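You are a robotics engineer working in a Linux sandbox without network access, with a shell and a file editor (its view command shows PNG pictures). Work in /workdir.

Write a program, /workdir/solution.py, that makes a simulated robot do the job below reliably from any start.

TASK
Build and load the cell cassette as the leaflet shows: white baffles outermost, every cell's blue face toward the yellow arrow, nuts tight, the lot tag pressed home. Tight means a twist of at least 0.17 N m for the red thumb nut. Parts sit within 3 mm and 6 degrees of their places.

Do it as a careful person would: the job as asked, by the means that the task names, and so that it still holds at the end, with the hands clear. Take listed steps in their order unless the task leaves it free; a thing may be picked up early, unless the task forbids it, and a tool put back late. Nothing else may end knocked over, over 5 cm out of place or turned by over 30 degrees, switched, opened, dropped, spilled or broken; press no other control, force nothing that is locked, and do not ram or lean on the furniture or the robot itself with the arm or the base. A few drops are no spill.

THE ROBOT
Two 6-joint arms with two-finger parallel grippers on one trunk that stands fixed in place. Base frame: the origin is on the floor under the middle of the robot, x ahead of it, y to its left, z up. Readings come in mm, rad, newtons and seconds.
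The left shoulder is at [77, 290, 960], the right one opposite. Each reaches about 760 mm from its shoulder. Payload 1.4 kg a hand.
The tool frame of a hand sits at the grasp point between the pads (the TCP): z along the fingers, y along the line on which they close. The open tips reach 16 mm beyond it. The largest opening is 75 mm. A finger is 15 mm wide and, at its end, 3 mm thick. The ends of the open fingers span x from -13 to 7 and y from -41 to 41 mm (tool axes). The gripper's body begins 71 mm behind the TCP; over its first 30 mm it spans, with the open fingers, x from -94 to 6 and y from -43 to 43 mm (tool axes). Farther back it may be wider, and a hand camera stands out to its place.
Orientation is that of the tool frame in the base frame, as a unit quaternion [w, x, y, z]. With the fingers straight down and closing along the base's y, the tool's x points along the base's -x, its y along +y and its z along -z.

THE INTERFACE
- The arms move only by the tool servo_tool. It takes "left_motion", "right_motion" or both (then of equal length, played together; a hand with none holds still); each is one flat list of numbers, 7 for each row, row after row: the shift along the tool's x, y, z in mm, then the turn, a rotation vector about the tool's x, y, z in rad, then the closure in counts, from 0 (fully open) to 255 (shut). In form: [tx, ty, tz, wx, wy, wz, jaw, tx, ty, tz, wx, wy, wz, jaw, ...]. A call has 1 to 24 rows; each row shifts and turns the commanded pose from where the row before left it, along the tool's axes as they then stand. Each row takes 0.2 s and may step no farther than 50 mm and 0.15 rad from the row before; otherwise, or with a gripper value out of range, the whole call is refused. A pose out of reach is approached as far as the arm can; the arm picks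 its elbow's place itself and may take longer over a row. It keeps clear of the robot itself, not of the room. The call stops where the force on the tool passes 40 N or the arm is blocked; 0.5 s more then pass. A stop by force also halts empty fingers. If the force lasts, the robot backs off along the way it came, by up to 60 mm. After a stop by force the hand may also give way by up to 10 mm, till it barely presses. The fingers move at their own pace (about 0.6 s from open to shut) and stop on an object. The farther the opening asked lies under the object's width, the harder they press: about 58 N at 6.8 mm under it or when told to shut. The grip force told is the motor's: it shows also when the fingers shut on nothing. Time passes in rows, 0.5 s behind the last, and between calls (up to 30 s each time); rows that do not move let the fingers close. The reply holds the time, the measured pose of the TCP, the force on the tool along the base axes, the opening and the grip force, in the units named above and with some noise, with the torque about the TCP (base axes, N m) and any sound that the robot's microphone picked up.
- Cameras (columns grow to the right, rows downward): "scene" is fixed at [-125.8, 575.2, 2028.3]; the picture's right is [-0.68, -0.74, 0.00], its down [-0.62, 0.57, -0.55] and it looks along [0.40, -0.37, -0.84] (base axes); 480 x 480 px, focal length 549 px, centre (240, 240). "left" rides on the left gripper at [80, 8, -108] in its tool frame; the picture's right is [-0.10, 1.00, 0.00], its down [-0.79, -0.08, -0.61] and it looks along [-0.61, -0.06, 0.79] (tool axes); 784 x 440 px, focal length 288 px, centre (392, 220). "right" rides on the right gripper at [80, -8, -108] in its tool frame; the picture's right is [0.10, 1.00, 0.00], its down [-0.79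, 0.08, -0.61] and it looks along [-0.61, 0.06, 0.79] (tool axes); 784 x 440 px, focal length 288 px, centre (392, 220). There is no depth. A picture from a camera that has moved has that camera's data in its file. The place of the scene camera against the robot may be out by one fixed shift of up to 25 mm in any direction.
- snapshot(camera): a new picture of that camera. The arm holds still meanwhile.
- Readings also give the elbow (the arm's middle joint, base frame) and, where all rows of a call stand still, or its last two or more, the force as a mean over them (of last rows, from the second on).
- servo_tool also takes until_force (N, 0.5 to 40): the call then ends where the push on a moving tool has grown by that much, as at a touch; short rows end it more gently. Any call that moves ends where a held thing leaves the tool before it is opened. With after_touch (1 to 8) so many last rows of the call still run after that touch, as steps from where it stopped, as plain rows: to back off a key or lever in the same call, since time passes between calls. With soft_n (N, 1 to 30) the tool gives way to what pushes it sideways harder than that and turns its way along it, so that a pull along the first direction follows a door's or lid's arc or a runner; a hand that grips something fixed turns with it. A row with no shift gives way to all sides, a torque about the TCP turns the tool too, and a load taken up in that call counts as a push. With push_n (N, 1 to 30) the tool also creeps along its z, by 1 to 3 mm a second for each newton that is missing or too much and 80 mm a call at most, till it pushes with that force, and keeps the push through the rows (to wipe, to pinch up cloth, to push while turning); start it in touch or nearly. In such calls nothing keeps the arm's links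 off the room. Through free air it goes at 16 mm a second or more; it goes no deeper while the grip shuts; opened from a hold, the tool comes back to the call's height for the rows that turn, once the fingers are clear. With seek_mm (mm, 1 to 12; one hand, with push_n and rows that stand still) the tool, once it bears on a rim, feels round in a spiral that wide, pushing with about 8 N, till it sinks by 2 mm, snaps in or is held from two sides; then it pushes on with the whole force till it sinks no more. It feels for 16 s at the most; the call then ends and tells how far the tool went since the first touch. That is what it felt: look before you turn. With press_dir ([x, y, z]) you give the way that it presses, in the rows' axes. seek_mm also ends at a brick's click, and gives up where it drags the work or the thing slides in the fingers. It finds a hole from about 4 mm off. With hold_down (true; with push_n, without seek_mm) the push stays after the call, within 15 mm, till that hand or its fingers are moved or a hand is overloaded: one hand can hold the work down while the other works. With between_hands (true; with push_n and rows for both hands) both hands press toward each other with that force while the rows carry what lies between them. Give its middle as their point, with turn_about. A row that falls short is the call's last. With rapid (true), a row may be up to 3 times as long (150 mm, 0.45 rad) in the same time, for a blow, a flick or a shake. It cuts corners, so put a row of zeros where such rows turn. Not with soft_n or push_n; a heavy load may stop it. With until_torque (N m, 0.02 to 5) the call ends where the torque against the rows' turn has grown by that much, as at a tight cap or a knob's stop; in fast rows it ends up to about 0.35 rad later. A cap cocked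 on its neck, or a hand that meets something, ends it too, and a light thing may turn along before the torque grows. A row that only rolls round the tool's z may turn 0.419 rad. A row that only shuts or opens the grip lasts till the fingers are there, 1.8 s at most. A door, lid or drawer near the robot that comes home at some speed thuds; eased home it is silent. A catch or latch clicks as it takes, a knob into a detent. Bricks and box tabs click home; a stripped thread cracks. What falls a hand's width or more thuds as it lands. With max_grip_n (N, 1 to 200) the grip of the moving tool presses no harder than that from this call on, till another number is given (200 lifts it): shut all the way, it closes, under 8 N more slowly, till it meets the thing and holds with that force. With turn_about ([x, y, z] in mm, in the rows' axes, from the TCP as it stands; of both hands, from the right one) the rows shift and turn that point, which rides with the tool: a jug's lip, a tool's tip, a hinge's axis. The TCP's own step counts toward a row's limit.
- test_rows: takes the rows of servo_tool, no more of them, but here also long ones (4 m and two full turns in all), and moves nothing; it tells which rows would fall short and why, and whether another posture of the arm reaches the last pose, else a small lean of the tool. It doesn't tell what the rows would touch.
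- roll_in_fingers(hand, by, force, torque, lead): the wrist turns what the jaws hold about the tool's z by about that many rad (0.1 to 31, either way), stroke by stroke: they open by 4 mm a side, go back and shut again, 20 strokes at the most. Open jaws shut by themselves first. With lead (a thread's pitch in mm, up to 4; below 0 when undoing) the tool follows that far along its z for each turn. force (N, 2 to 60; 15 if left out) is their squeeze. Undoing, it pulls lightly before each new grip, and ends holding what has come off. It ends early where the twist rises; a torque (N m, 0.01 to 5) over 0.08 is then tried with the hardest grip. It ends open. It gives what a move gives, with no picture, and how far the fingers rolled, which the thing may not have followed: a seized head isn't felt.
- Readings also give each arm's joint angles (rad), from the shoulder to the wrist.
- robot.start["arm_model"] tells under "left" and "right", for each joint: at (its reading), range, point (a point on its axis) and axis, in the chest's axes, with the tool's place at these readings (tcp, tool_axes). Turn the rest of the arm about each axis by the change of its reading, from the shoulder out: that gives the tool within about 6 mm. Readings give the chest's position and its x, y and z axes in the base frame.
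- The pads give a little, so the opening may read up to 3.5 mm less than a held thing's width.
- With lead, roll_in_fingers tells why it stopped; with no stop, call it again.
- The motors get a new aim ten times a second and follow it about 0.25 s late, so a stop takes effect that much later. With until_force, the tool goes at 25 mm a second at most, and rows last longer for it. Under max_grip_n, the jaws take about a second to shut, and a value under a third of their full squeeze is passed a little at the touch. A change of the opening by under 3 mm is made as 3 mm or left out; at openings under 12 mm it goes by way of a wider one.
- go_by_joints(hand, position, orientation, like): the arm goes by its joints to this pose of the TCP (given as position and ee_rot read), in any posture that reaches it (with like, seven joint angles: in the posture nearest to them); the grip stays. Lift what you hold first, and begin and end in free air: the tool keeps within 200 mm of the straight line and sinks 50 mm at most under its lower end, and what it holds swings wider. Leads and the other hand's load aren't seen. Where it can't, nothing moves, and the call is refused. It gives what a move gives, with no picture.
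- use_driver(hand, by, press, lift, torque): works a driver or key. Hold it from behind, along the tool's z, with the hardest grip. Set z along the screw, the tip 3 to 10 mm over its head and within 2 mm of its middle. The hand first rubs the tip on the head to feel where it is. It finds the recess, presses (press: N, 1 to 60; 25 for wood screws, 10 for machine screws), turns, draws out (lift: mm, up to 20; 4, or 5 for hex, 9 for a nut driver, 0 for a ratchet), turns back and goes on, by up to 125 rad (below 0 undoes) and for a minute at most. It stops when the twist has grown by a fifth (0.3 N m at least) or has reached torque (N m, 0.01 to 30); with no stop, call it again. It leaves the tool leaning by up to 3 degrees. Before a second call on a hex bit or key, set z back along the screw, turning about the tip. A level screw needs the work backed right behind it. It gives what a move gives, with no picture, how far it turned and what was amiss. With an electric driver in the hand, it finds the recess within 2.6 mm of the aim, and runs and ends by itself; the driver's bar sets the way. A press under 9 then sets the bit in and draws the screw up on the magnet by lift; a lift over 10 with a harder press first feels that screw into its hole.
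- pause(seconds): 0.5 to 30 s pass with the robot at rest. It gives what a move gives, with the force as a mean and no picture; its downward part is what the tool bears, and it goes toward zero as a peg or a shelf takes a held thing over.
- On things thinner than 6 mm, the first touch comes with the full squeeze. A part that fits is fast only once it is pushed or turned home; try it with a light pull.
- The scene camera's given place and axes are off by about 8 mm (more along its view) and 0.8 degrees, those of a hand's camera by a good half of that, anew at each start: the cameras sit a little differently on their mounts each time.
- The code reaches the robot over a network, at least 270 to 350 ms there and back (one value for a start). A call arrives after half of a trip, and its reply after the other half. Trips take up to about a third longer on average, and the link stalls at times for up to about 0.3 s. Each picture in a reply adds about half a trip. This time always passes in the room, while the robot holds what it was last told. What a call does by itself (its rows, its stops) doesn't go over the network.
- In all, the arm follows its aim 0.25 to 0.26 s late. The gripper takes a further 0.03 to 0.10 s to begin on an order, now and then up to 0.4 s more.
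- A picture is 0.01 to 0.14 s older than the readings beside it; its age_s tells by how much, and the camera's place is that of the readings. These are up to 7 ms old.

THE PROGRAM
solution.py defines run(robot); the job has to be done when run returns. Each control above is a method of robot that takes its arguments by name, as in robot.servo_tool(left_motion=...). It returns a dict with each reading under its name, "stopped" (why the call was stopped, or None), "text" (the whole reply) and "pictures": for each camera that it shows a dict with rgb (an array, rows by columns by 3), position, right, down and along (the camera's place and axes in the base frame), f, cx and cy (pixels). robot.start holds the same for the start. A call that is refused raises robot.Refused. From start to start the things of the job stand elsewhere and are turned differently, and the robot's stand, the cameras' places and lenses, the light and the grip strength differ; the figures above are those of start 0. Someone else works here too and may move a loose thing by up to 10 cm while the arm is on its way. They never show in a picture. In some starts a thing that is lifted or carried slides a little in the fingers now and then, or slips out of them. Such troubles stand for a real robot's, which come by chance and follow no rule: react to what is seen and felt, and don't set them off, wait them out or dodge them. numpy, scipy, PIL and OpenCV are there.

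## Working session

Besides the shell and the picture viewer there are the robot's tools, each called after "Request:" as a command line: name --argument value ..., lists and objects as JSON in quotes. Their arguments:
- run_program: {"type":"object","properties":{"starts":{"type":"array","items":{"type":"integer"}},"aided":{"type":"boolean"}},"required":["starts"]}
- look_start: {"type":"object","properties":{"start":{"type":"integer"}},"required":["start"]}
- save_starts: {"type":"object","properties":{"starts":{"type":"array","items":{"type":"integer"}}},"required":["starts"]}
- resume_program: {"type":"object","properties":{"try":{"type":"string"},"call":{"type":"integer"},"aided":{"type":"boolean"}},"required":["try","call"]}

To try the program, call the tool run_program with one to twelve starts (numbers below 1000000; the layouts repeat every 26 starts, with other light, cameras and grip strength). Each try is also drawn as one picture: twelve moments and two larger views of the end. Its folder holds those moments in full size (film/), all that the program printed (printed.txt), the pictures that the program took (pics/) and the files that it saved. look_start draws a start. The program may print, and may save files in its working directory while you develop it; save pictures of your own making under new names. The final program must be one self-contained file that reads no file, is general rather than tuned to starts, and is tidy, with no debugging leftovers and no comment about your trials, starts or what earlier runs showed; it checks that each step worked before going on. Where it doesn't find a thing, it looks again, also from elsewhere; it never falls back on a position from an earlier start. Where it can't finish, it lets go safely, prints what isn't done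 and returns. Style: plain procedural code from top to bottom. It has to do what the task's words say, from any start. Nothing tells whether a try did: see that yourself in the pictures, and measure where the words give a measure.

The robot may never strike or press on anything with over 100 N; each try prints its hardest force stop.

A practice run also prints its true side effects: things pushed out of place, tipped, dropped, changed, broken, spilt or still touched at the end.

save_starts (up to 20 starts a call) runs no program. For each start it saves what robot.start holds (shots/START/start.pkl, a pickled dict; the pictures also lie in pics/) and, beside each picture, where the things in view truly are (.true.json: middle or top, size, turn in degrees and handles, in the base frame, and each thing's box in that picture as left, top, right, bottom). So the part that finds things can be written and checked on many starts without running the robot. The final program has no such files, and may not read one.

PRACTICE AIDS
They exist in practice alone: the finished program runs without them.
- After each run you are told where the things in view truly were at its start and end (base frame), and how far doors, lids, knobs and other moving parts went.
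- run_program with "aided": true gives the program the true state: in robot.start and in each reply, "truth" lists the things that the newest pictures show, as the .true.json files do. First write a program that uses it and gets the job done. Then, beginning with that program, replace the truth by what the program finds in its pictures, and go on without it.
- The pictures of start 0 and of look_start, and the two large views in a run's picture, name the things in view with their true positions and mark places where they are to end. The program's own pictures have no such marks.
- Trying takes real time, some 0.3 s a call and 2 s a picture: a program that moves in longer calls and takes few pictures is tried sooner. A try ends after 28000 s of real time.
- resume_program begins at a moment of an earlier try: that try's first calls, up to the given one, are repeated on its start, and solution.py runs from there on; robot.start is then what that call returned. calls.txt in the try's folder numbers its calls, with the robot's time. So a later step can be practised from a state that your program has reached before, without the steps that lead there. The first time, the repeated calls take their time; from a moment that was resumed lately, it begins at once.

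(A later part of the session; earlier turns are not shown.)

```bash
cd /workdir && cat src/60_plan.py
```

```text
# ---------------------------------------------------------------- choosing grasps and places

TIP = np.array([(7.3, 0, 14.6), (-3.9, 0, 15), (-16.7, 0, 0.3)])
LEANS = (-30, -20, -10, 0, 10, 20, 30, 38, 45, 50)
TIPPING = (-33, -15, 0, 20, 35, 48)
ABOVE = shift(z=22)
SMALL = ["comb 1", "comb 2", "bar", "nut 1", "nut 2", "tag"]
STEPS = [["tag"], ["end plate 1", "end plate 2"], ["comb 1", "comb 2"], PLATES[7:], PLATES[:7], ["bar"], ["nut 1", "nut 2"]]
CASSETTE = np.array([[(-124, -84, 0), (124, 84, 77)], [(-128, -13, 0), (128, 13, 101)]], float)
mounted, home, done, spoilt = {}, {}, set(), []


def grasp(x, y, floor, azimuth, lean):
    """The tool pose, in a thing's frame, whose pads are over (x, y) and reach down to the height floor."""
    tool = tool_at(0, 0, 0, azimuth * DEG, lean * DEG)
    return shift(*(x, y) - carry(tool, (0, 0, 8))[:2], floor - carry(tool, TIP)[:, 2].min()) @ tool


def grasps(spots, floor, azimuths, leans=LEANS):
    return [(grasp(x, y, floor, azimuth, lean), math.hypot(x, y) / 40 + (lean / 30) ** 2)
            for (x, y), azimuth, lean in itertools.product(spots, azimuths, leans)]


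def tag_grasps():
    """Grasps of the lying tag's head that leave its stem free; the steep ones let the hand stand it up."""
    found = []
    for azimuth, lean in itertools.product((0, 180), (-35, -33, -20, 0, 20, 35, 44, 47, 50)):
        tool = grasp(0, 0, 3, azimuth, lean)
        found.append((inverse(RESTS["tag"][0]) @ shift(-1.85 - carry(tool, TIP)[:, 0].min()) @ tool, (lean / 30) ** 2))
    return found


def handling(width, lift, choices, entry=0.0, depth=0.0, tips=((0, 0, 0),), slack=(1.1, 1.1)):
    """How a kind of thing is handled.

    It is so wide in the grip and comes free after that lift. At the height entry over its seat its
    tips meet their openings, which they may miss by the slack along its x and y; it sinks freely
    to the height depth.
    """
    poses, costs = map(np.array, zip(*choices))
    return {"width": width, "jaws": min(width + 14, 75), "lift": lift, "grasps": poses, "costs": costs, "entry": entry,
            "depth": depth, "tips": np.array(tips, float), "slack": np.array(slack), "sink": 0.0, "squeeze": 200}


def makeshift(name, side, width, choices, **special):
    """A way to take a part that lies on this of its sides, with grasps that are given over the table."""
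    rest = RESTS[name][side]
    return dict(handling(width, 22, [(inverse(rest) @ pose, cost) for pose, cost in choices]), rest=rest, **special)


ALONG_PLATE, AT_STUDS = [(0, y) for y in range(-45, 46, 15)], [(-STUD, 0, 0), (STUD, 0, 0)]
ALONG_COMB, ROUND_MIDDLE = [(x, 0) for x in range(-77, 78, 22)], [(x, 0) for x in (-4, 0, 4)]
PLATE_HANDLING = handling(3, 28, grasps(ALONG_PLATE, 49, (90, -90)), 58, 0, [(0, -64, 0), (0, 64, 0)], (2.0, 1.1))
HANDLING = {
    "cell": PLATE_HANDLING,
    "baffle": PLATE_HANDLING,
    "end plate": handling(12, 22, grasps(ALONG_PLATE, 47, (90, -90)), 91),
    "comb": handling(18, 22, grasps(ALONG_COMB, 3, (0, 180)), 22, 0, AT_STUDS, (1.2, 1.6)),
    "bar": handling(22, 22, grasps([(x, 0) for x in range(-80, 81, 20)], 2.5, (0, 180)), 25, 0, AT_STUDS),
    "nut": handling(25, 22, grasps([(0, 0)], 3, range(0, 360, 15)), 15, 5.8),
    "tag": handling(16.6, 22, tag_grasps(), 10, 7.5, [(0, 0, -10)], (0.8, 0.8)),
}
MAKESHIFT = {
    "tag": [makeshift("tag", 0, 24, grasps([(0, 0)], 2.6, (90, -90))),
            makeshift("tag", 1, 16.6, grasps(ROUND_MIDDLE, 2.6, (0, 180), TIPPING))],
    "nut": [makeshift("nut", side, 25, grasps(ROUND_MIDDLE, floor, (0, 180), TIPPING))
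            for side, floor in ((1, 5), (2, 5), (3, 2.6))],
    "comb": [makeshift("comb", side, width, grasps(ALONG_COMB, 3, (0, 180))) for side, width in ((1, 14), (2, 14), (3, 18))],
    "bar": [makeshift("bar", 1, 10, grasps(ALONG_COMB, 7, (0, 180)))],
    "end plate": [makeshift("end plate", side, 66, grasps(ALONG_PLATE, 2.5, (90, -90))) for side in (1, 2)],
    **{name: [makeshift(name, side, 64, grasps(ALONG_PLATE, 2.5, (90, -90)), sink=4.0, squeeze=25) for side in (1, 2)]
       for name in ("cell", "baffle")},
}
TAG_PRESS = handling(16.6, 0, [(pose, abs(math.acos(-pose[2, 2]) - 0.2) * 8)
                               for pose, _ in grasps([(0, 0)], 5, range(0, 360, 15), (0, 11, 20, 28, 36))])


def seats(name):
    """The places on the base that are still open to a part, each with the turns that it may take there."""
    ends = {"tag": [shift(*TAG_HOLE, 16)], "bar": [shift(z=76)],
            "end plate": [shift(k * STUD, 0, 10) for k in (-1, 1)],
            "nut": [shift(k * STUD, 0, 86) for k in (-1, 1)],
            "comb": [turn(Z, a) @ shift(0, -66.5, 54) for a in (0, math.pi)],
            "baffle": [shift(k * PITCH, 0, 10) for k in (-4, 4)],
            "cell": [shift(k * PITCH, 0, 10) for k in range(-3, 4)]}[kind(name)]
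    turns = {"tag": 24, "nut": 12, "comb": 1, "cell": 1}.get(kind(name), 2)
    taken = [mounted[other][:3, 3] for other in done if kind(other) == kind(name)]
    return np.array([[pose @ turn(Z, 2 * math.pi * k / turns) for k in range(turns)] for pose in ends
                     if all(norm(pose[:3, 3] - at) > 10 for at in taken)])


def ease(hand, tools, rise=0.0):
    """The leeway of the joints at many tool poses, and this far above them."""
    return np.min([leeway(joints_for(hand, shift(z=z) @ tools)) for z in {0, rise}], 0)


def first_in_reach(hand, tools):
    return next((tool for tool in tools if ease(hand, tool) > 0), tools[-1])


def raised(tool, z=22.0):
    """A tool pose that is this much higher in the plane of the pads."""
    up = UP - tool[:3, 1] * tool[2, 1]
    return shift(*z * up / max(norm(up), 0.1)) @ tool


def stand_off(hand, tool):
    """The pose from which a hand comes to a grasp: above it, and as far back as the arm allows."""
    return first_in_reach(hand, [raised(tool) @ shift(z=-back) for back in (30, 20, 10, 0)])


def strain(spare):
    return 0.25 / (0.04 + np.clip(spare, 0, 0.4))


def room_for(hand, *ignored):
    """The obstacles that stay when the other hand has made way."""
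    return obstacles(hand, family(OTHER[hand]) + list(ignored))


def has_room(hand, tool, width, room):
    """Whether the hand keeps clear of everything on its way down to this pose."""
    fingers = hand_points(hand, width, [hand + part for part in (" finger a", " finger b", " heel a", " heel b")])
    others = hand_points(hand, width, [hand + " carriage", hand + " body", hand + " camera"])
    return all(gap(carry(pose, fingers), room) > 1.8 and gap(carry(pose, others), room) > 7
               for pose in (tool, raised(tool, 11), raised(tool) @ shift(z=-30)))


def lift(name, how):
    """How far a thing must rise to come free."""
    on_base = parent[name] == "base" or name in fallen and apart(*(footprint(n, world(n)) for n in (name, "base"))) < 0
    return max(how["lift"], on_base * (how["entry"] + 6))


def open_grasps(name, how, built=False):
    """For each hand and each grasp of a thing where it is: the joints' leeway, or -1 if it is not open.

    With built, the hand must also keep clear of the finished cassette.
    """
    tools = world(name) @ how["grasps"]
    spare = {hand: np.full(len(tools), -1.0) for hand in HANDS}
    if parent[name] in HANDS:
        spare[parent[name]][:] = 1
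        return spare
    for hand in HANDS:
        room = room_for(hand) + [obstacle(world("base"), CASSETTE)] * built
        for k, s in enumerate(ease(hand, tools, lift(name, how))):
            if s > 0.02 and has_room(hand, tools[k], how["jaws"], room):
                spare[hand][k] = s
    return spare


def as_held(name, how):
    """A way of handling a thing, narrowed to the present grasp if it is in a hand."""
    if parent[name] not in HANDS:
        return how
    return dict(how, grasps=inverse(local[name])[None], costs=np.zeros(1), jaws=min(opening[parent[name]] + 14, 75))


def held_as_usual(name):
    """Whether a part is held in a way that it can be mounted with."""
    return np.trace(local[name][:3, :3] @ HANDLING[kind(name)]["grasps"][:, :3, :3], axis1=1, axis2=2).max() > 2.75


def side_of(name):
    """The number of the resting pose that a part is nearest to."""
    return int(np.argmax([world(name)[2, :3] @ rest[2, :3] for rest in RESTS[kind(name)]]))


def ways_to_take(name):
    return [HANDLING[kind(name)]] + [how for how in MAKESHIFT[kind(name)] if world(name)[2, :3] @ how["rest"][2, :3] > 0.64]


def graspable(name, built=False):
    return any((spare > 0).any() for how in ways_to_take(name) for spare in open_grasps(name, how, built).values())


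@contextlib.contextmanager
def supposing(name, pose, gone=()):
    """For planning: lets a thing lie at this pose on the table for a while, and others be out of the way."""
    before = dict(parent), dict(local)
    parent[name], local[name] = None, pose
    local.update({other: shift(5000) for other in gone})
    try:
        yield
    finally:
        parent.update(before[0])
        local.update(before[1])


def plan(name, how, start, goals, rise, along=None):
    """The best way to take a thing, by the grasps open at the start, to one of many poses from that far above.

    Another thing may move along with it. Tool poses at which something went wrong come last. Returns
    the cost, the hand, the grasp and the goal's index, or None.
    """
    options = []
    for hand in HANDS:
        usable = np.flatnonzero(start[hand] > 0.02)
        spare = np.minimum(start[hand][usable], ease(hand, goals[:, None] @ how["grasps"][usable], rise))
        cost = how["costs"][usable] + strain(spare)
        options += [(cost[i, j], hand, usable[j], i) for i, j in np.argwhere(spare > 0.02)]
    rooms = {hand: room_for(hand, *family(along or name)) for hand in HANDS}
    best = None
    for cost, hand, j, i in sorted(options)[:400]:
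        hold = how["grasps"][j]
        if best and cost > best[0]:
            break
        cost += 2 * sum(stride(pose @ hold, tool) < 45 for tool in spoilt for pose in (world(name), goals[i]))
        if (not best or cost < best[0]) and has_room(hand, goals[i] @ hold, how["jaws"], rooms[hand]):
            best = cost, hand, hold, i
    return best


def plan_mounting(name, start, places):
    how = as_held(name, HANDLING[kind(name)])
    return plan(name, how, start, world("base") @ shift(z=how["depth"]) @ places, how["entry"] + 6 - how["depth"])


def stroke_holds(hand, nut, lean):
    """Grasps all round a nut in clockwise order, five degrees apart, centred on the way from the shoulder."""
    facing = np.arctan2(nut[..., 1, 3] - 300 * SIDE[hand], nut[..., 0, 3] - 60) - np.arctan2(nut[..., 1, 0], nut[..., 0, 0])
    return level_poses(0, 0, facing[..., None] + np.arange(100, -101, -5) * DEG, 0) @ grasp(0, 0, 4.5, 0, lean)


def best_stroke(nut):
    """The hand and its grasps, in clockwise order, that turn a nut at this pose the farthest."""
    best = -np.inf, None, None
    for hand, lean in itertools.product(HANDS, (0, 10, 20, 30, 38)):
        holds, room = stroke_holds(hand, nut, lean), room_for(hand, "nut 1", "nut 2")
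        free = np.array([spare > 0.06 and has_room(hand, nut @ hold, HANDLING["nut"]["jaws"], room)
                         for spare, hold in zip(ease(hand, nut @ holds, 15), holds)])
        for run in np.split(np.arange(len(free)), np.flatnonzero(~free)):
            run = run[free[run]]
            run = run[max(0, len(run) - 29) // 2:][:29]
            if len(run) > 12 and len(run) - lean / 2 > best[0]:
                best = len(run) - lean / 2, hand, holds[run]
    return best[1:]


def viewpoints(point, distance):
    """Hands and free tool poses that point at a spot from about this far, the handiest first."""
    options = []
    for hand, azimuth, lean, extra in itertools.product(HANDS, range(-60, 61, 30), (0, 15, 30, 45), (0, 50, 100)):
        tool = tool_at(*point, azimuth * DEG, lean * DEG) @ shift(z=-distance - extra)
        spare = ease(hand, tool)
        if spare > 0.03:
            options.append((lean / 30 + extra / 25 + abs(azimuth) / 200 + 0.05 / spare, hand, tool))
    for _, hand, tool in sorted(options, key=lambda option: option[0]):
        if gap(carry(tool, hand_points(hand, opening[hand], family(hand))), room_for(hand)) > 20:
            yield hand, tool


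def side_view(hand, name):
    """A free pose, best the present one, from which a hand's camera sees what the other hand works on from the side."""
    options = [world(hand)]
    for bearing, distance, z, aside, lean in itertools.product(
            (50, 70, 90, 110, 135), (110, 160, 220, 290), (120, 165, 210), (140, 180, 220), (10, 30, 50)):
        a = SIDE[hand] * bearing * DEG
        options.append(tool_at(*middle(name)[:2] + distance * np.array([math.cos(a), math.sin(a)]), TABLE + z,
                               a + aside * DEG, lean * DEG))
    options = np.array(options)
    eyes = options @ local[hand + " eye"]
    sight = middle(name) - eyes[:, :3, 3]
    cost = norm(sight) / (0.3 + abs(sight @ world(OTHER[hand])[:3, 1]) / norm(sight))
    cost[0] *= 0.65
    room, before, points = obstacles(hand), joints[hand], hand_points(hand, opening[hand], family(hand))
    for k in np.argsort(cost):
        q = joints_for(hand, options[k])
        if norm(sight[k]) < 430 and leeway(q) > 0.05 and elbow_room(hand, q) > 190 and not needs_room(hand, q) \
                and gap(carry(options[k], points), room) > 20:
            set_joints(hand, q)
            edges = exposed(name, eyes[k, :3, 3], set(shape) - set(family(hand)))["at"]
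            rays = carry(inverse(eyes[k]) @ world(name), edges[unhidden(name, edges, eyes[k, :3, 3], family(hand))])
            set_joints(hand, before)
            if (abs(rays[:, :2]) < rays[:, 2:] * (1.15, 0.65)).all(1).sum() > max(12, 0.8 * len(edges)):
                return options[k]
    return None


def level_poses(x, y, yaw, z=TABLE):
    """Many poses that stand level."""
    x, y, yaw = np.broadcast_arrays(x, y, yaw)
    poses = np.zeros(x.shape + (4, 4)) + shift(z=z)
    poses[..., 0, 3], poses[..., 1, 3] = x, y
    poses[..., 0, 0] = poses[..., 1, 1] = np.cos(yaw)
    poses[..., 1, 0], poses[..., 0, 1] = np.sin(yaw), -np.sin(yaw)
    return poses


def apart(a, b):
    """The gap between rectangles given by their corners; below zero where they overlap."""
    a, b = np.broadcast_arrays(a, b)
    axes = np.concatenate([np.diff(a[..., :3, :], axis=-2), np.diff(b[..., :3, :], axis=-2)], -2)
    axes = np.swapaxes(axes / norm(axes)[..., None], -1, -2)
    a, b = a @ axes, b @ axes
    return np.maximum(a.min(-2) - b.max(-2), b.min(-2) - a.max(-2)).max(-1)


def lying_about(but):
    return [name for name in shape if parent[name] is None and name != but]


def on_safe_table(patches, margin=0.0):
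    low, high = state["table"]
    return ((patches > low - margin) & (patches < high + margin)).all((-1, -2))


def free_spots(name, avoid, side):
    """Poses in which a part could lie on this side, clear of all others and of these patches, with that gap.

    A round part that is being turned over may tip the last bit by itself.
    """
    low, high = state["table"]
    poses = level_poses(*rng.uniform((*low, -math.pi), (min(high[0], 600), high[1], math.pi), (30000, 3)).T)
    short = 14 * DEG * (kind(name) in ROUND and side < side_of(name))
    poses = poses @ resting(kind(name), turn(Y, short) @ RESTS[kind(name)][side])
    poses = poses[on_safe_table(footprint(name, poses))]
    patches, clear = footprint(name, poses), np.full(len(poses), 50.0)
    for patch in [footprint(other, world(other)) for other in lying_about(name)] + list(avoid):
        clear = np.minimum(clear, apart(patches, patch))
    keep = np.flatnonzero(clear > 16)[:900]
    return poses[keep], clear[keep]


def final_grasps(name):
    """For each hand and each usual grasp of a part: the joints' leeway at the handiest seat, or -1 if none is open."""
    usual = HANDLING[kind(name)]
    goals = world("base") @ shift(z=usual["depth"]) @ seats(name).reshape(-1, 1, 4, 4) @ usual["grasps"]
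    end = {hand: ease(hand, goals, usual["entry"] + 6 - usual["depth"]) for hand in HANDS}
    for hand in HANDS:
        room = room_for(hand, name)
        end[hand] = np.array([next((spare[i] for i in np.argsort(-spare) if spare[i] > 0.02
                                    and has_room(hand, tools[i], usual["jaws"], room)), -1)
                              for spare, tools in zip(end[hand].T, goals.swapaxes(0, 1))])
    return end


def plan_stopover(name, how, avoid=(), onward=True, side=0):
    """A way to a spot on the table, clear of these patches, from which a part can be taken anew to its seat.

    It is put down on that side. Without onward, it need only be graspable there. Returns the hand,
    the grasp and the spot, or None.
    """
    usual, start = HANDLING[kind(name)], open_grasps(name, how)
    spots, clear = free_spots(name, avoid, side)
    cost = 20 / clear
    for leg, grip_by, missing in ((start, how, np.inf), (final_grasps(name), usual, np.inf if onward else 12)):
        spare = np.array([np.minimum(leg[hand], ease(hand, spots[:, None] @ grip_by["grasps"], 22)) for hand in HANDS])
        cost = cost + np.where(spare > 0.03, grip_by["costs"] + strain(spare), missing).min((0, 2))
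    for k in np.argsort(cost)[:min(30, np.isfinite(cost).sum())]:
        way = plan(name, how, start, spots[[k]], 22)
        if way:
            with supposing(name, spots[k]):
                if plan_mounting(name, open_grasps(name, usual, name != "tag"), seats(name).reshape(-1, 4, 4)) if onward \
                        else graspable(name, name != "tag"):
                    return way[1], way[2], spots[k]
    return None


def plan_handover(name, how, onward, wanted=None):
    """A way to take a long part and to hold it out so that the other hand can take it with a usual grasp.

    With onward, that grasp must reach a seat, unless a certain hand and grasp are wanted. Returns the
    first hand, its grasp, the part's pose in the air and the second hand's grasp, or None.
    """
    usual, start, end, options = HANDLING[kind(name)], open_grasps(name, how), final_grasps(name), []
    if wanted:
        usual, end = dict(usual, grasps=wanted[1][None], costs=np.zeros(1)), {wanted[0]: 1, OTHER[wanted[0]]: -1}
    low, high = shape[name]["low"], shape[name]["high"]
    poses = np.array([shift(x, y, TABLE + z) @ turn(Z, yaw) @ twist((0, 0, 0, *rng.normal(0, tilt, 2), 0)) @ shift(*-(low + high) / 2)
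                      for x, y, z, yaw, tilt in rng.uniform((300, -120, 160, -math.pi, 0.3), (520, 120, 240, math.pi, 1.2), (2000, 5))])
    between_hands = how["grasps"][:, None] - usual["grasps"]
    crowding = np.where(norm(between_hands[..., :3, 3]) > 50, (300 / (norm(between_hands @ (-40, 0, -150, 1)) + 1)) ** 2, np.inf)
    for giver, taker in OTHER.items():
        spare = np.minimum(start[giver], ease(giver, poses[:, None] @ how["grasps"] @ shift(z=-20)))
        level_enough = abs((poses[:, None] @ how["grasps"])[..., 2, 1]) < 0.85
        giving = np.where((spare > 0.02) & level_enough, how["costs"] + strain(spare), np.inf)
        spare = ease(taker, poses[:, None] @ usual["grasps"] @ shift(z=-20))
        taking = np.where(spare > 0.1, usual["costs"] + strain(spare), np.inf) \
            + np.where(end[taker] > 0.02, strain(end[taker]), np.inf if onward else 10)
        for i, j, k in zip(range(len(poses)), np.argsort(giving)[:, :6], np.argsort(taking)[:, :12]):
            options += [(giving[i, a] + taking[i, b] + crowding[a, b], giver, i, a, b) for a, b in itertools.product(j, k)
                        if np.isfinite(giving[i, a] + taking[i, b] + crowding[a, b])]
    for _, giver, i, a, b in sorted(options)[:300]:
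        before, giving, taking = joints[giver], poses[i] @ how["grasps"][a], poses[i] @ usual["grasps"][b]
        set_joints(giver, joints_for(giver, giving))
        clear = has_room(OTHER[giver], taking, usual["jaws"] + 10, obstacles(OTHER[giver], [name])) \
            and elbow_room(OTHER[giver], joints_for(OTHER[giver], taking)) > 30
        set_joints(giver, before)
        if clear and gap(carry(giving, hand_points(giver, how["jaws"], family(giver))), room_for(giver, name)) > 24:
            return giver, how["grasps"][a], poses[i], usual["grasps"][b]
    return None


def plan_press():
    return plan("tag", TAG_PRESS, open_grasps("tag", TAG_PRESS), world("tag")[None], 0)


def choose(names):
    """The part to mount next, with its hand, grasp and seat, so that the others keep good ways too."""
    places, ways = seats(names[0]), []
    for name in names:
        start = open_grasps(name, as_held(name, HANDLING[kind(name)]))
        ways.append([plan_mounting(name, start, turns) for turns in places])
    cost = np.array([[way[0] if way else 1000 for way in row] for row in ways])
    i, j = min(zip(*linear_sum_assignment(cost)), key=lambda pair: cost[pair])
    return ways[i][j] and (names[i], *ways[i][j][1:3], places[j][ways[i][j][3]])
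```

```bash
cd /workdir && cat src/70_skills.py
```

```text
# ---------------------------------------------------------------- taking and placing

def root(name):
    return lineage(name)[-1]


def look(robot, hand, *parts, again=False):
    """Takes a picture and brings all that shows in it up to date, these parts with special care.

    Things may have shifted a little, unless this is another look at the same moment. A thing that
    is not where it was is sought nearby. Returns for each thing whether it was seen.
    """
    view = state["view"] = make_view(*picture(robot, hand))
    for name in () if again else lying_about(None):
        loosen_on_table(name, 0.6, 0.3)
        for part in with_contents(name)[1:]:
            loosen(part, spread((0.1, 0.1, 0), 0.05))
    seen = take_in(view)
    for name in lying_about(None):
        if name in astray or (seen[name] is False and (name in map(root, parts) or in_plain_view(view, name))):
            seen[name] = find(view, name, np.inf if name in astray else 130)
            note("SOUGHT", name, seen[name])
        if seen[name]:
            astray.discard(name)
    seen.update({name: confirm(view, name) for name in {*held.values(), *parts} - set(seen)})
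    trace(view, "look")
    return seen


def look_from_side(robot, hand, name):
    """Lets the other hand look at what this one works on, since a camera hardly sees shifts along its line of sight."""
    pose = side_view(OTHER[hand], name)
    note("NO SIDE VIEW") if pose is None else 0
    if pose is not None:
        with contextlib.suppress(LookupError):
            if stride(world(OTHER[hand]), pose) > 1:
                travel(robot, OTHER[hand], pose)
            seen = look(robot, OTHER[hand], name, again=True)[name]
            note("side view", name, seen, norm(middle(name) - world(OTHER[hand] + " eye")[:3, 3]))


def in_plain_view(view, name):
    eye = world(view["hand"] + " eye")[:3, 3]
    whole = len(exposed(name, eye, [name])["at"])
    return len(visible(view, name)["at"]) > 0.6 * whole and norm(eye - world(name)[:3, 3]) < 330


def examine(robot, name):
    """Takes a close look at a thing on the table and works out afresh which way it points."""
    astray.add(name)
    inspect(robot, name)


def inspect(robot, name, distance=60, tries=3, needed=1):
    """Looks at a thing from up to so many different sides until it has been seen so often. Returns whether it was."""
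    used = []
    for hand, tool in viewpoints(middle(name), distance + shape[name]["high"][2] / 2):
        if all(stride(tool, other) > 200 for other in used):
            used.append(tool)
            travel(robot, hand, tool)
            needed -= bool(look(robot, hand, name)[name])
            if not needed or len(used) == tries:
                break
    return not needed


def grounded(name):
    """The pose of a part moved straight down or up until it touches the table."""
    return shift(z=TABLE - carry(world(name), shape[name]["skin"])[:, 2].min()) @ world(name)


def lose(name):
    """Notes that a part has fallen, to somewhere about under its last place."""
    put(name, None, grounded(name))
    astray.add(name)
    fallen.add(name)
    mounted.pop(name, None)


def expect(name, pose, seen):
    """Raises LookupError unless a thing, if it showed in the last look, is about at this pose."""
    if seen[name] is False and parent[name] not in HANDS:
        astray.add(name if seen[root(name)] and name not in done else root(name))
    if seen[name] is False or stride(pose, world(name)) > 45:
        raise LookupError(name + " is not where it was")


def offset(name, pose):
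    """The twist from a pose to where a thing is, in the pose's axes."""
    return untwist(inverse(pose) @ world(name))


def back_off(robot, hand):
    tool = world(hand)
    follow(robot, hand, straight(hand, tool, raised(tool)) + straight(hand, raised(tool), stand_off(hand, tool)), 14)


def grip(robot, hand, name, hold, how):
    """Shuts the hand on a thing. Raises LookupError if it has moved or the opening comes out wrong."""
    planned = world(name)

    def aim_anew():
        expect(name, planned, look(robot, hand, name))
        return world(name) @ hold

    closure[hand] = counts(how["jaws"])
    spoilt.append(planned @ hold)
    travel(robot, hand, stand_off(hand, planned @ hold))
    tool = aim_anew()
    slide(robot, hand, first_in_reach(hand, [raised(tool, z) for z in (30, 22)]), 14)
    arrive(robot, hand, raised(tool), 2.0, 2)
    tool = aim_anew()
    for _ in range(3):
        slide(robot, hand, raised(tool, -how["sink"]), 7)
        note("at grasp", name, offset(hand, tool) * (1, 1, 1, 57, 57, 57), state["reply"][hand + "_ft_force"])
        if norm(offset(hand, raised(tool, -how["sink"] * 0.8))[:3]) < 3:
            break
        learn_droop(hand, 0.6)
    if norm(offset(hand, tool)[:3]) < 7:
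        set_jaws(robot, hand, 0, max_grip_n=how["squeeze"])
        note("shut", opening[hand])
    if is_empty(hand) or not -2.5 < opening[hand] - how["width"] < 2:
        set_jaws(robot, hand, how["jaws"])
        back_off(robot, hand)
        raise LookupError("no grip on " + name)
    spoilt.pop()


def take(robot, hand, name, hold, how):
    """Grips a part and lets it ride on the hand from then on."""
    grip(robot, hand, name, hold, how)
    slip = untwist(inverse(world(hand)) @ world(name) @ hold) * (1, 0, 1, 0, 1, 0)
    if parent[name] in CONTENTS:
        home[name] = parent[name], local[name]
    put(name, hand, twist(slip) @ inverse(hold), IN_GRIP, world(hand))
    held[hand] = name


def pick(robot, hand, name, hold, how):
    rise = lift(name, how)
    take(robot, hand, name, hold, how)
    slide(robot, hand, raised(world(hand), rise), 7)
    check_hold(robot, hand)
    note("in hand", untwist(local[name] @ hold) * (1, 1, 1, 57, 57, 57))


def pass_on(robot, giver, wanted=None):
    """Gives what a hand holds to the other, if that helps to mount it. Returns whether there was a way."""
    name = held[giver]
    usual, taker = HANDLING[kind(name)], OTHER[giver]
    way = kind(name) not in ROUND and plan_handover(name, as_held(name, usual), held_as_usual(name), wanted)
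    note("HANDOVER", name, giver, way and (way[2][:3], way[3][:3, 3]))
    if way:
        travel(robot, giver, way[2] @ way[1])
        take(robot, taker, name, way[3], usual)
        del held[giver]
        set_jaws(robot, giver, opening[giver] + 15)
        slide(robot, giver, first_in_reach(giver, [world(giver) @ shift(z=-back) for back in (50, 35, 22)]))
        park(robot, giver)
        check_hold(robot, taker)
        note("in hand", untwist(local[name] @ way[3]) * (1, 1, 1, 57, 57, 57))
    return bool(way)


def is_empty(hand):
    return opening[hand] < 1.2


def check_hold(robot, hand, *goals):
    """Looks at what a hand holds. Raises LookupError if it is lost, or if where it should go has moved."""
    if is_empty(hand):
        raise LookupError(held[hand] + " has slipped out")
    before = [world(name) for name in goals]
    seen = look(robot, hand, *goals)
    note("POOR HOLD", held[hand]) if not seen[held[hand]] else 0
    for name, pose in zip(goals, before):
        expect(name, pose, seen)


def release(robot, hand, holder, pose):
    """Opens the hand on a thing that should now have this pose in that holder. Returns whether it is seen."""
    name = held.pop(hand)
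    bear(robot, hand)
    set_jaws(robot, hand, opening[hand] + 15)
    put(name, holder, pose, spread(1.0, 0.7) * (holder is not None))
    if holder is None:
        loosen_on_table(name, 4, 4)
    back_off(robot, hand)
    if look(robot, hand, name)[name] or inspect(robot, name):
        return True
    lose(name)
    return False


def set_down(robot, hand, spot):
    name = held[hand]
    travel(robot, hand, ABOVE @ spot @ inverse(local[name]))
    check_hold(robot, hand)
    arrive(robot, hand, shift(z=10) @ spot @ inverse(local[name]), 1.5, 2)
    slide(robot, hand, shift(z=-3) @ spot @ inverse(local[name]), 4)
    rest(robot, hand)
    release(robot, hand, None, spot)


def misses(name, seat):
    """How far each tip of a thing is from its place in a seat on the base, in the seat's axes."""
    tips = HANDLING[kind(name)]["tips"]
    return carry(inverse(world("base") @ seat) @ world(name), tips) - tips


def height(name, seat):
    return misses(name, seat)[:, 2].max()


def is_down(name, seat):
    z = misses(name, seat)[:, 2] - HANDLING[kind(name)]["depth"]
    return z.mean() < 2.5 and z.max() < 5


def over(name, seat, z):
    """The tool pose that holds a thing this high over its seat."""
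    return world("base") @ shift(z=z) @ seat @ inverse(local[name])


def line_up(robot, hand, name, seat):
    """Brings the held thing just over its seat. Returns whether it is seen to be near enough."""
    how = HANDLING[kind(name)]
    for allowed in (1.1, 1.4, 2.5):
        arrive(robot, hand, over(name, seat, how["entry"] + 3.5), how["slack"].min(), 3)
        check_hold(robot, hand)
        note("hover", name, misses(name, seat).ravel())
        if norm(misses(name, seat)[:, :2] / how["slack"]).max() < allowed:
            return True
    return False


def jiggle(robot, hand, name, seat, size):
    """Sways a thing that has caught round its seat, under a light push."""
    t, level = np.linspace(0, 2 * math.pi, 60), height(name, seat) - 3.5
    sway = np.c_[np.sin(2 * t), np.sin(3 * t), np.sin(5 * t) / 200] * size
    poses = [over(name, seat @ shift(x, y) @ turn(Z, yaw), level) for x, y, yaw in sway]
    follow(robot, hand, joints_in_reach(hand, poses), 5)
    note("jiggled", name, misses(name, seat).ravel())


def lower(robot, hand, name, seat):
    """Lets the held thing down into its seat step by step, jiggling it where it catches. Returns whether it is down."""
    how, sizes = HANDLING[kind(name)], [5.0, 3.5, 2.5]
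    while True:
        goal = max(height(name, seat) - 11, how["depth"] - 4)
        slide(robot, hand, over(name, seat, goal), 5)
        if goal < how["depth"] or height(name, seat) > goal + 5:
            rest(robot, hand)
            check_hold(robot, hand)
            note("down", name, misses(name, seat).ravel(), state["reply"][hand + "_ft_force"])
            if is_down(name, seat):
                return True
            if height(name, seat) > goal + 4:
                if not sizes:
                    return False
                if len(sizes) < 3:
                    look_from_side(robot, hand, name)
                jiggle(robot, hand, name, seat, sizes.pop())


def push(robot, hand, forces):
    """Pushes straight down, harder and harder, until something snaps or the arm can do no more. Returns the former."""
    heard.clear()
    with contextlib.suppress(LookupError):
        for force in forces:
            bear(robot, hand, (0, 0, -force))
            note("push", force, state["reply"][hand + "_ft_force"], heard)
            if "snap" in " ".join(heard):
                break
    bear(robot, hand, (0, 0, -3))
    state["snapped"] = "snap" in " ".join(heard)
    return state["snapped"]


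def resists_pull(robot, hand):
    bear(robot, hand)
    before = world(hand)
    slide(robot, hand, shift(z=8) @ before, 4)
    rest(robot, hand)
    note("pull", (world(hand) - before)[:3, 3], state["reply"][hand + "_ft_force"])
    return (world(hand) - before)[2, 3] < 2.5


def push_in(robot, hand, name, seat):
    """Dips the held tag into its hole and pushes it home, or at least far enough for it to stand."""
    slide(robot, hand, over(name, seat, HANDLING["tag"]["depth"] - 1), 3)
    rest(robot, hand)
    check_hold(robot, hand)
    note("dipped", misses(name, seat).ravel(), state["reply"][hand + "_ft_force"])
    if norm(misses(name, seat)[0, :2]) > 1.8 and height(name, seat) > 8.8:
        return False
    for forces in ((7, 15), (15, 21, 26)):
        if push(robot, hand, forces):
            return True
        loosen(name, IN_GRIP, world(hand))
        loosen(hand, spread(1.5, 0.3))
        check_hold(robot, hand)
        look_from_side(robot, hand, name)
        note("pushed", forces, misses(name, seat).ravel())
        if height(name, seat) < 5.5 or norm(misses(name, seat)[0, :2]) > 2.5:
            break
    return height(name, seat) < 7 and norm(misses(name, seat)[0, :2]) < 6 or resists_pull(robot, hand)


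def insert(robot, hand, name, seat):
    """Puts the held part into its seat. Returns whether it went in; if not, it is still held."""
    def clear():
        return first_in_reach(hand, [over(name, seat, HANDLING[kind(name)]["entry"] + z) for z in (14, 10, 6)])

    travel(robot, hand, clear())
    for _ in range(8 if name == "tag" else 4):
        loosen(name, 0.6 * IN_GRIP, world(hand))
        check_hold(robot, hand, "base")
        look_from_side(robot, hand, name)
        if line_up(robot, hand, name, seat) and (push_in if name == "tag" else lower)(robot, hand, name, seat):
            return True
        slide(robot, hand, shift(z=(clear() - world(hand))[2, 3]) @ world(hand))
    spoilt.append(over(name, seat, HANDLING[kind(name)]["depth"]))
    return False


def stray_yellow():
    """How many yellow pixels round the tag's hole in the last picture the standing tag does not explain."""
    view = state["view"]
    yellow = (view["maps"][8 + COLOURS.index("yellow")] == 0) & ~taken_pixels(view, set(shape) - {"tag"})
    spots = carry(inverse(world("base")), table_points(view, np.argwhere(yellow)[:, ::-1], TABLE + 16))
    note("stray", (norm(spots[:, :2] - TAG_HOLE) < 35).sum())
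    return (norm(spots[:, :2] - TAG_HOLE) < 35).sum()


def in_seat(name, seat):
    miss, upright = misses(name, seat), (inverse(seat) @ local[name])[2, 2] > math.cos(5 * DEG)
    note("IN SEAT", name, miss.ravel(), upright)
    highest = HANDLING[kind(name)]["depth"] + 2.5
    return upright and abs(miss[:, :2]).max() < 2.3 and -5 < height(name, seat) < highest \
        and (name != "tag" or stray_yellow() < 20)


def press_home(robot):
    """Takes the standing tag from above and presses it down until it snaps or is seen to be home."""
    for force in (30, 34, 36):
        way = None if state["snapped"] else plan_press()
        if way is None:
            break
        hand = way[1]
        grip(robot, hand, "tag", way[2], TAG_PRESS)
        push(robot, hand, force * np.array([0.4, 0.65, 0.85, 1, 1]))
        bear(robot, hand)
        set_jaws(robot, hand, TAG_PRESS["jaws"])
        put("tag", "base", shift(z=1) @ mounted["tag"], spread((0.25, 0.25, 3), 0.5))
        back_off(robot, hand)
        seen = look(robot, hand, "tag")["tag"] or inspect(robot, "tag")
        look_from_side(robot, hand, "tag")
        note("PRESSED", seen, state["snapped"], misses("tag", mounted["tag"]))
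        if seen and force > 30 and height("tag", mounted["tag"]) < 0.9 and in_seat("tag", mounted["tag"]):
            return True
    return state["snapped"]


def twisting(hand):
    return state["reply"][hand + "_moment"][2]


def wrench(robot, hand):
    """Twists the firmly gripped nut on in small steps while it resists. Returns whether it has come tight.

    The joints' friction adds about 0.04 N m to the moment that is read.
    """
    before, moments, peak = world(hand), [], 0.0
    for lead in range(600, 1100, 25):
        bear(robot, hand, torque=(0, 0, -lead))
        moments.append(twisting(hand))
        note("wrench", lead, heading(before @ inverse(world(hand))) / DEG, moments[-1], opening[hand])
        if len(moments) > 2:
            peak = max(peak, np.mean(moments[-3:]))
            if not max(0.1, peak - 0.06) < np.mean(moments[-3:]) < 0.29 or heading(before @ inverse(world(hand))) > 0.8:
                break
    bear(robot, hand)
    return peak > 0.25


def run_down(robot, hand, tools):
    """Turns the lightly gripped nut along these tool poses. Returns whether it began to resist."""
    for piece in np.array_split(tools, 3):
        with contextlib.suppress(LookupError):
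            follow(robot, hand, joints_for(hand, piece), 40)
        note("stroke", opening[hand], offset(hand, piece[-1])[:3], twisting(hand))
        if twisting(hand) > 0.1 or state["reply"]["stopped"]:
            return True
    return False


def tighten(robot, name, hand, holds):
    """Runs a nut down in strokes with a grip so light that it slips at the end, then twists it tight."""
    seat, jaws, firm = mounted[name], HANDLING["nut"]["jaws"], False

    def tools():
        return world("base") @ shift(z=height(name, seat)) @ seat @ holds

    park(robot, OTHER[hand])
    closure[hand] = counts(jaws)
    travel(robot, hand, ABOVE @ tools()[0])
    expect(name, world(name), look(robot, hand, name))
    slide(robot, hand, tools()[0], 7)
    for _ in range(1200 // len(holds)):
        put(name, "base", shift(z=height(name, seat)) @ seat, spread((0.15, 0.15, 0.5), 0.2))
        if look(robot, hand, name)["base"] is False or stride(world(hand), tools()[0]) > 25:
            break
        if norm(offset(hand, tools()[0])[:3]) > 1.5:
            arrive(robot, hand, tools()[0], 1.5, 2)
        note("NUT", name, height(name, seat), firm)
        set_jaws(robot, hand, 0, max_grip_n=200 if firm else 9)
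        gripped = 22 < opening[hand] < 26.5
        tight = gripped and firm and wrench(robot, hand)
        firm = gripped and not firm and (run_down(robot, hand, tools()) or height(name, seat) < 0.6) and height(name, seat) < 3
        set_jaws(robot, hand, jaws)
        if tight or not gripped:
            back_off(robot, hand)
            return tight
        stop = np.argmin([stride(tool, world(hand)) for tool in tools()])
        follow(robot, hand, joints_for(hand, tools()[stop::-1]), 40)
        learn_droop(hand, 0.5)
    back_off(robot, hand)
    return False
```

```bash
cd /workdir && cat src/75_arrange.py
```

```text
# ---------------------------------------------------------------- making room and bringing things into reach

HANDLES = {
    "base": handling(10, 22, grasps(itertools.product((-77, -33, -11, 11, 33, 77), (-40, 40)), 12, (0, 180))),
    "rack": handling(10, 22, grasps(itertools.product((-77, -33, 33, 77), (-45.5, 45.5)), 13, (0, 180))
                     + grasps(itertools.product((-103, -101.5), (-45.5, 45.5)), 11, (0,), (45, 48, 51))
                     + grasps(itertools.product((103, 101.5), (-45.5, 45.5)), 11, (180,), (45, 48, 51))),
    "end plate": handling(12, 22, grasps(ALONG_PLATE, 50, (90, -90))),
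}
STICKS = {name: handling(HANDLING[name]["width"], 22, grasps([(-96, 0)], 3, (0,), LEANS[6:]) + grasps([(96, 0)], 3, (180,), LEANS[6:]))
          for name in ("bar", "comb")}
UNDERSIDE = np.array([(95, 0, -110, 1), (-94, 0, -49, 1), (-94, 0, -240, 1)]).T


def stop_over(robot, name, avoid=(), onward=True, side=0):
    """Moves a small part to a better spot on the table, if there is a way. Returns whether there was."""
    for how in ways_to_take(name):
        way = plan_stopover(name, how, avoid, onward, side)
        if way:
            note("STOPOVER", name, way[0], way[2][:2, 3], side)
            pick(robot, way[0], name, way[1], how)
            set_down(robot, way[0], way[2])
            return True
    return False


def turn_over(robot, name):
    """Begins to turn a part that lies the wrong way, if there is a way. Returns whether there was.

    A round part is put down on a better side. A long one is picked up, to be passed to the other hand.
    """
    if kind(name) in ROUND:
        now, upside_down = side_of(name), world(name)[2, 2] < -0.9
        for side in range(now - 1 if upside_down else 0, now + (now > 0)):
            for _ in range(12 if upside_down else 1):
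                if stop_over(robot, name, (), False, side):
                    return True
                relabel(name, turn(Z, math.pi / 6 * upside_down))
        return False
    for how in ways_to_take(name) * (name in fallen):
        way = plan_handover(name, how, False)
        if way:
            pick(robot, way[0], name, way[1], how)
            return True
    return False


def nearness(name, poses):
    """For many poses of a part: the joints' leeway at its handiest grasp, below zero beyond reach."""
    return np.max([ease(hand, poses[:, None] @ HANDLING[kind(name)]["grasps"]).max(1) for hand in HANDS], 0)


def random_pull(name, hand):
    """A pull at a part, roughly toward the shoulder: frames behind it at both ends that point backward, and its way."""
    lying, sides = level(name, world(name)), norm(np.diff(footprint(name, world(name))[:3], axis=0))
    half = max(0, sides[0] / 2 - 24)
    lever = lying[:2, 0] * rng.uniform(-half, half)
    course = math.atan2(*((60, 300 * SIDE[hand]) - lying[:2, 3] - lever)[::-1]) + rng.uniform(-1.1, 1.1)
    if half:
        course = heading(lying) + math.copysign(rng.uniform(1.1, 2.0), math.sin(course - heading(lying)))
    along, length = np.array([math.cos(course), math.sin(course)]), rng.uniform(30, 120)
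    start = shift(*lying[:2, 3] + lever - (sides[1] / 2 + 13) * along, TABLE + 2.5) @ turn(Z, course + math.pi)
    square = np.array([-lever[1], lever[0]])
    spin = square @ along / (lever @ lever + half ** 2 / 3 + 20)
    moves = np.outer(np.linspace(0, length, 6), np.r_[along - spin * square, spin]) + (*lying[:2, 3], heading(lying))
    return start, shift(*along * (length + 11)) @ start, level_poses(*moves.T) @ inverse(lying) @ world(name)


def rakes(hand, name):
    """What a hand can pull a part with: a stick or, as None, its fingers; the grasp; the tool's pose in the pull's frame.

    The fingers stand steeply behind the part. A stick lies almost level and sweeps a round part with its side.
    The last item is the extra cost, which is highest if the other hand has to bring the stick.
    """
    round_part = kind(name) in ROUND
    for yaw, slant in itertools.product((0, -0.4, 0.4, -0.8, 0.8)[:1 if round_part else 5], (0.76, 0.9, 1.05, 1.25)):
        if not held:
            yield None, None, turn(Z, yaw) @ shift(12 / math.tan(slant)) @ turn(Y, slant + math.pi / 2) @ shift(-7.3, 0, -14.6), 0
    sticks = held.values() or [other for other in lying_about(name) if kind(other) in STICKS and graspable(other)]
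    for stick in sticks if round_part and OTHER[hand] not in held else ():
        how = as_held(stick, STICKS[kind(stick)])
        ways = zip(how["grasps"], open_grasps(stick, how)[hand])
        for (hold, spare), yaw, slant in itertools.product(ways, (-1.5, 1.5), (0.15, 0.3)):
            tip = shift(11) @ turn(Z, yaw) @ shift(5 / slant) @ turn(Y, slant) @ shift(-shape[stick]["high"][0])
            yield stick, hold, tip @ turn(Z, math.pi * (hold[0, 3] > 0)) @ hold, 0.4 if spare > 0 else 1.2


def plan_rake(name):
    """The pull that brings a part best into reach, or None.

    Returns the stick, the hand, the grasp, the tool's poses at both ends of the pull and the part's new pose.
    """
    options, found = [], []
    for hand in HANDS:
        starts, ends, ways = map(np.array, zip(*(random_pull(name, hand) for _ in range(500))))
        gain = nearness(name, np.r_[world(name)[None], ways[:, -1]]).clip(None, 0.4)
        for stick, hold, tool, extra in rakes(hand, name):
            spare = np.minimum(ease(hand, starts @ tool, 25), ease(hand, ends @ tool, 25))
            cost = strain(spare) / 12 + gain[0] - gain[1:] + extra
            options += [(cost[k], stick, hand, hold, starts[k] @ tool, ends[k] @ tool, ways[k])
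                        for k in np.flatnonzero((spare > 0.02) & (gain[1:] > min(gain[0] + 0.03, 0.39)))]
    for _, stick, hand, hold, start, end, way in sorted(options, key=lambda option: option[0])[:4000]:
        gaps = apart(footprint(name, way)[:, None],
                     np.array([footprint(other, world(other)) for other in lying_about(name) if other != stick]))
        room, points = room_for(hand, name, stick), carry(inverse(hold), shape[stick]["skin"]) if stick else TIP
        if (gaps >= np.minimum(gaps[0], 14)).all() and all(
                gap(carry(shift(z=4) @ pose, points), room) > 6 and has_room(hand, pose, 25 if stick else 12, room)
                for pose in [start] + between(start, end, 4)):
            found.append((stick, hand, hold, start, end, way[-1]))
            with supposing(name, way[-1], [stick] * bool(stick)):
                if graspable(name):
                    return found[-1]
            if len(found) > 20:
                break
    return found[0] if found else None


def fetch_stick(robot, hand, stick, hold):
    """Takes a stick with this grasp, from the table or else from the other hand."""
    how = HANDLING[kind(stick)]
    if open_grasps(stick, dict(how, grasps=hold[None]))[hand][0] > 0:
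        pick(robot, hand, stick, hold, how)
        return
    way = plan_handover(stick, how, True, (hand, hold))
    if way:
        pick(robot, way[0], stick, way[1], how)
    if not (way and pass_on(robot, way[0], (hand, hold))):
        raise LookupError("no way to fetch " + stick)


def rake(robot, name):
    """Pulls a part that lies beyond all grasps nearer with the fingers, the bar or a comb. Returns whether there was a way."""
    inspect(robot, name)
    for pulls in range(5):
        way = None if name in astray or graspable(name) else plan_rake(name)
        if way is None:
            break
        stick, hand, hold, *tools, goal = way
        note("RAKE", name, stick, hand, tools[0][:3, 3], tools[0][:3, 2], tools[1][:2, 3], goal[:2, 3])
        if not stick:
            set_jaws(robot, hand, 12)
        elif hand not in held:
            fetch_stick(robot, hand, stick, hold)
        travel(robot, hand, ABOVE @ tools[0])
        if stick:
            check_hold(robot, hand)
        else:
            expect(name, world(name), look(robot, hand, name))
        start, end = tools @ (inverse(local[stick] @ hold) if stick else shift(2, 0, 2))
        arrive(robot, hand, shift(z=14) @ start, 1.5, 2)
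        put(name, None, goal)
        astray.add(name)
        for pose in (start, end, ABOVE @ end):
            slide(robot, hand, pose, 6)
        inspect(robot, name, 110)
        note("RAKED", name, name in astray, world(name)[:2, 3])
    empty_hands(robot)
    return pulls > 0


def prospect(name, poses):
    """For many poses of the base or the rack: how scarce the grasps would be for all the work that is left."""
    def placed(part):
        return (poses @ inverse(world(name)) if root(part) == name else np.eye(4)[None]) @ world(part)

    total = np.zeros(len(poses))
    for step in STEPS:
        parts = [part for part in step if part not in done]
        if parts:
            how, places = HANDLING[kind(parts[0])], seats(parts[0])
            places = places[:, :1] if kind(parts[0]) == "nut" else places
            goals = placed("base")[:, None, None, None] @ places[:, :, None] @ how["grasps"]
            weights, share = np.exp(-how["costs"] / 2) / np.exp(-how["costs"] / 2).sum(), 0.002
            for hand in HANDS:
                ends = ((ease(hand, goals, how["entry"] + 6) > 0.05) & ((goals[..., 2, :] @ UNDERSIDE).min(-1) > TABLE + 4)).any(2)
                starts = [ease(hand, placed(part)[:, None] @ how["grasps"], how["lift"]) > 0.05 for part in parts]
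                starts = np.stack(np.broadcast_arrays(*starts), 1) | (parts[0] in SMALL)
                share = share + (starts * weights) @ np.swapaxes(ends, 1, 2)
            total = total - np.log(share).mean((1, 2)) - np.log(share.max(2).min(1))
    return total


def courses(name, count, centre, scatter):
    """Random straight ways of a thing to places round the pose centre that only small parts obstruct.

    Returns the poses along each way and, for each small part, which ways it obstructs.
    """
    now = np.r_[world(name)[:2, 3], heading(world(name))]
    steps = np.r_[centre[:2, 3] - now[:2], wrap(heading(centre) - now[2])] \
        + rng.normal(size=(20 * count, 3)) * scatter * rng.uniform(0.2, 1, (20 * count, 1))
    ways = level_poses(*np.moveaxis(now + steps[:, None] * np.linspace(0, 1, 7)[:, None], -1, 0))
    patches, blocked = footprint(name, ways), {}
    free = on_safe_table(patches[:, -1], 10)
    for other in lying_about(name):
        gaps = apart(patches, footprint(other, world(other)))
        hit = gaps.min(1) < min(12, gaps[0, 0] - 0.5)
        if other in SMALL:
            blocked[other] = hit | (gaps[:, -1] < min(26, gaps[0, 0] - 0.5))
        else:
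            free &= ~hit
    keep = np.flatnonzero(free)[:count]
    return ways[keep], {other: hit[keep] for other, hit in blocked.items()}


def best_handle(name, way, starts):
    """By what, with which hand and with which grasp the base or the rack can be slid along a way, or None."""
    options = [(*found[:3], part) for part in starts for found in [plan(
        part, HANDLES[kind(part)], starts[part], way[-1:] @ inverse(world(name)) @ world(part), 22, name)] if found]
    if options:
        _, hand, hold, part = min(options, key=lambda option: option[0])
        return part, hand, hold
    return None


def best_course(name, ways, blocked, costs, limit, todo=()):
    """The cheapest way under a limit for which a hand has a handle; one that frees the parts todo is much cheaper.

    Returns the cost and, if there is one, the way with the parts to set aside, the handle, the hand and the grasp.
    """
    handles = [name] + [part for part in mounted if kind(part) == "end plate" and name == "base"]
    starts = {part: open_grasps(part, HANDLES[kind(part)]) for part in handles}
    movable = {other: hit.any() and graspable(other) for other, hit in blocked.items()}
    costs, best = costs + sum(blocked.values()), (limit, None)
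    for k in np.argsort(costs)[:120]:
        blockers = [other for other in blocked if blocked[other][k]]
        if costs[k] - 6 * bool(todo) < best[0] and all(movable[other] for other in blockers):
            with supposing(name, ways[k, -1], blockers):
                cost = costs[k] - 6 * (bool(todo) and workable(todo))
            handle = cost < best[0] and best_handle(name, ways[k], starts)
            if handle:
                note("course", name, costs[k], cost, ways[k, -1, :2, 3], heading(ways[k, -1]) / DEG, blockers, handle[:2])
                best = cost, (ways[k], blockers, *handle)
    return best


def workable(todo):
    """Whether one of these parts can be mounted or fastened as things stand, if need be by way of a stopover."""
    if todo[0] in mounted:
        return bool(plan_press() if todo[0] == "tag" else best_stroke(world(todo[0]))[0])
    how, places = HANDLING[kind(todo[0])], seats(todo[0]).reshape(-1, 4, 4)
    for name in todo:
        start = {hand: np.maximum(ease(hand, world(name) @ how["grasps"], how["lift"]), name in SMALL) for hand in HANDS}
        if plan_mounting(name, start, places):
            if plan_mounting(name, open_grasps(name, how), places):
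                return True
            if name in SMALL and any(plan_stopover(name, way) for way in ways_to_take(name)):
                return True
    return False


def plan_drag(todo):
    """The shift of the base or the rack that helps the work most, if possible one that frees these parts."""
    best = -0.3, None
    for name in ["base"] + ["rack"] * (parent[todo[0]] == "rack"):
        pose = world(name)
        ways, blocked = courses(name, 300, shift(-30) @ pose, (60, 70, 0.9 if name == "base" else 0.35))
        if len(ways):
            far = np.array([stride(pose, goal) for goal in ways[:, -1]])
            costs = prospect(name, ways[:, -1]) - prospect(name, pose[None]) + far / (150 if name == "base" else 40)
            found = best_course(name, ways, blocked, costs, best[0], todo)
            best = found if found[1] else best
    return best[1]


def drag(robot, way, blockers, handle, hand, hold):
    """Slides the base or the rack along a way, leading the soft joints by the force and torque that it takes."""
    name, how = root(handle), HANDLES[kind(handle)]
    for other in blockers:
        if not stop_over(robot, other, list(footprint(name, way, 14)), False):
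            raise LookupError("no place for " + other)
    park(robot, OTHER[hand])
    grip(robot, hand, handle, hold, how)
    rider, pull, limit = inverse(world(name)) @ world(hand), np.zeros(3), np.array([15, 15, 1200])
    steps = between(world(name), way[-1], int(stride(world(name), way[-1]) / 10) + 1)
    for k, pose in enumerate(steps + steps[-1:] * 5):
        tool = pose @ rider
        follow(robot, hand, [joints_for(hand, tool) + wind_up(hand, (*pull[:2], 0), (0, 0, pull[2]))], 12)
        miss = np.r_[(tool - world(hand))[:2, 3], heading(tool @ inverse(world(hand)))]
        note("drag", name, miss * (1, 1, 57), pull, offset(hand, tool)[2:5] * (1, 57, 57))
        if norm(miss[:2]) > 45 or (k >= len(steps) - 1 and norm(miss * (1, 1, 150)) < 4):
            break
        pull = (pull + miss * (0.18, 0.18, 4000)).clip(-limit, limit)
    bear(robot, hand)
    pose = world(hand) @ inverse(rider)
    put(name, None, on_table(*pose[:2, 3], heading(pose)))
    loosen_on_table(name, 5, 3)
    set_jaws(robot, hand, how["jaws"])
    back_off(robot, hand)
    if not (look(robot, hand, name)[name] or inspect(robot, name)):
        astray.add(name)
    note("DRAGGED", name, offset(name, way[-1]) * (1, 1, 1, 57, 57, 57), offset(name, pose) * (1, 1, 1, 57, 57, 57))


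def return_rack(robot):
    """Slides the rack back to where it stood, if it had to be moved far."""
    miss = offset("rack", state["rack"])
    if norm(miss[:2]) > 35 or abs(miss[5]) > 20 * DEG:
        ways, blocked = courses("rack", 200, state["rack"], (15, 15, 0.15))
        costs = np.array([stride(goal, state["rack"]) / 20 for goal in ways[:, -1]])
        course = best_course("rack", ways, blocked, costs, np.inf)[1]
        if course:
            drag(robot, *course)


def bring_into_reach(robot, name):
    """Rakes a part that no hand can grasp, or sets aside one that is in the way. Returns whether there was a way."""
    if graspable(name):
        return False
    others = [other for other in SMALL if parent[other] is None and other != name and graspable(other)]
    others.sort(key=lambda other: apart(*(footprint(n, world(n)) for n in (name, other))))
    for test in (graspable, plan_rake):
        if test(name):
            return rake(robot, name)
        for other in others[:2]:
            with supposing(name, world(name), [other]):
                frees = test(name)
            if frees and stop_over(robot, other, [footprint(name, world(name), 90)], False):
                return True
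    return False


def fetch_early(robot, name):
    """Moves a small part that the finished cassette would cut off to where it can be taken later."""
    for _ in range(5):
        if parent[name] is not None or name in astray or graspable(name, built=True):
            return
        if not (stop_over(robot, name, onward=False) or turn_over(robot, name) or bring_into_reach(robot, name)):
            return


def make_way(robot, todo):
    """Does one thing toward making a part of this step workable."""
    loose = [name for name in todo if parent[name] is None]
    if any(name in SMALL and stop_over(robot, name) or turn_over(robot, name) for name in loose):
        return
    if any(bring_into_reach(robot, name) for name in loose):
        return
    course = plan_drag(todo)
    if course is None:
        raise RuntimeError("no way to mount " + todo[0])
    drag(robot, *course)
```

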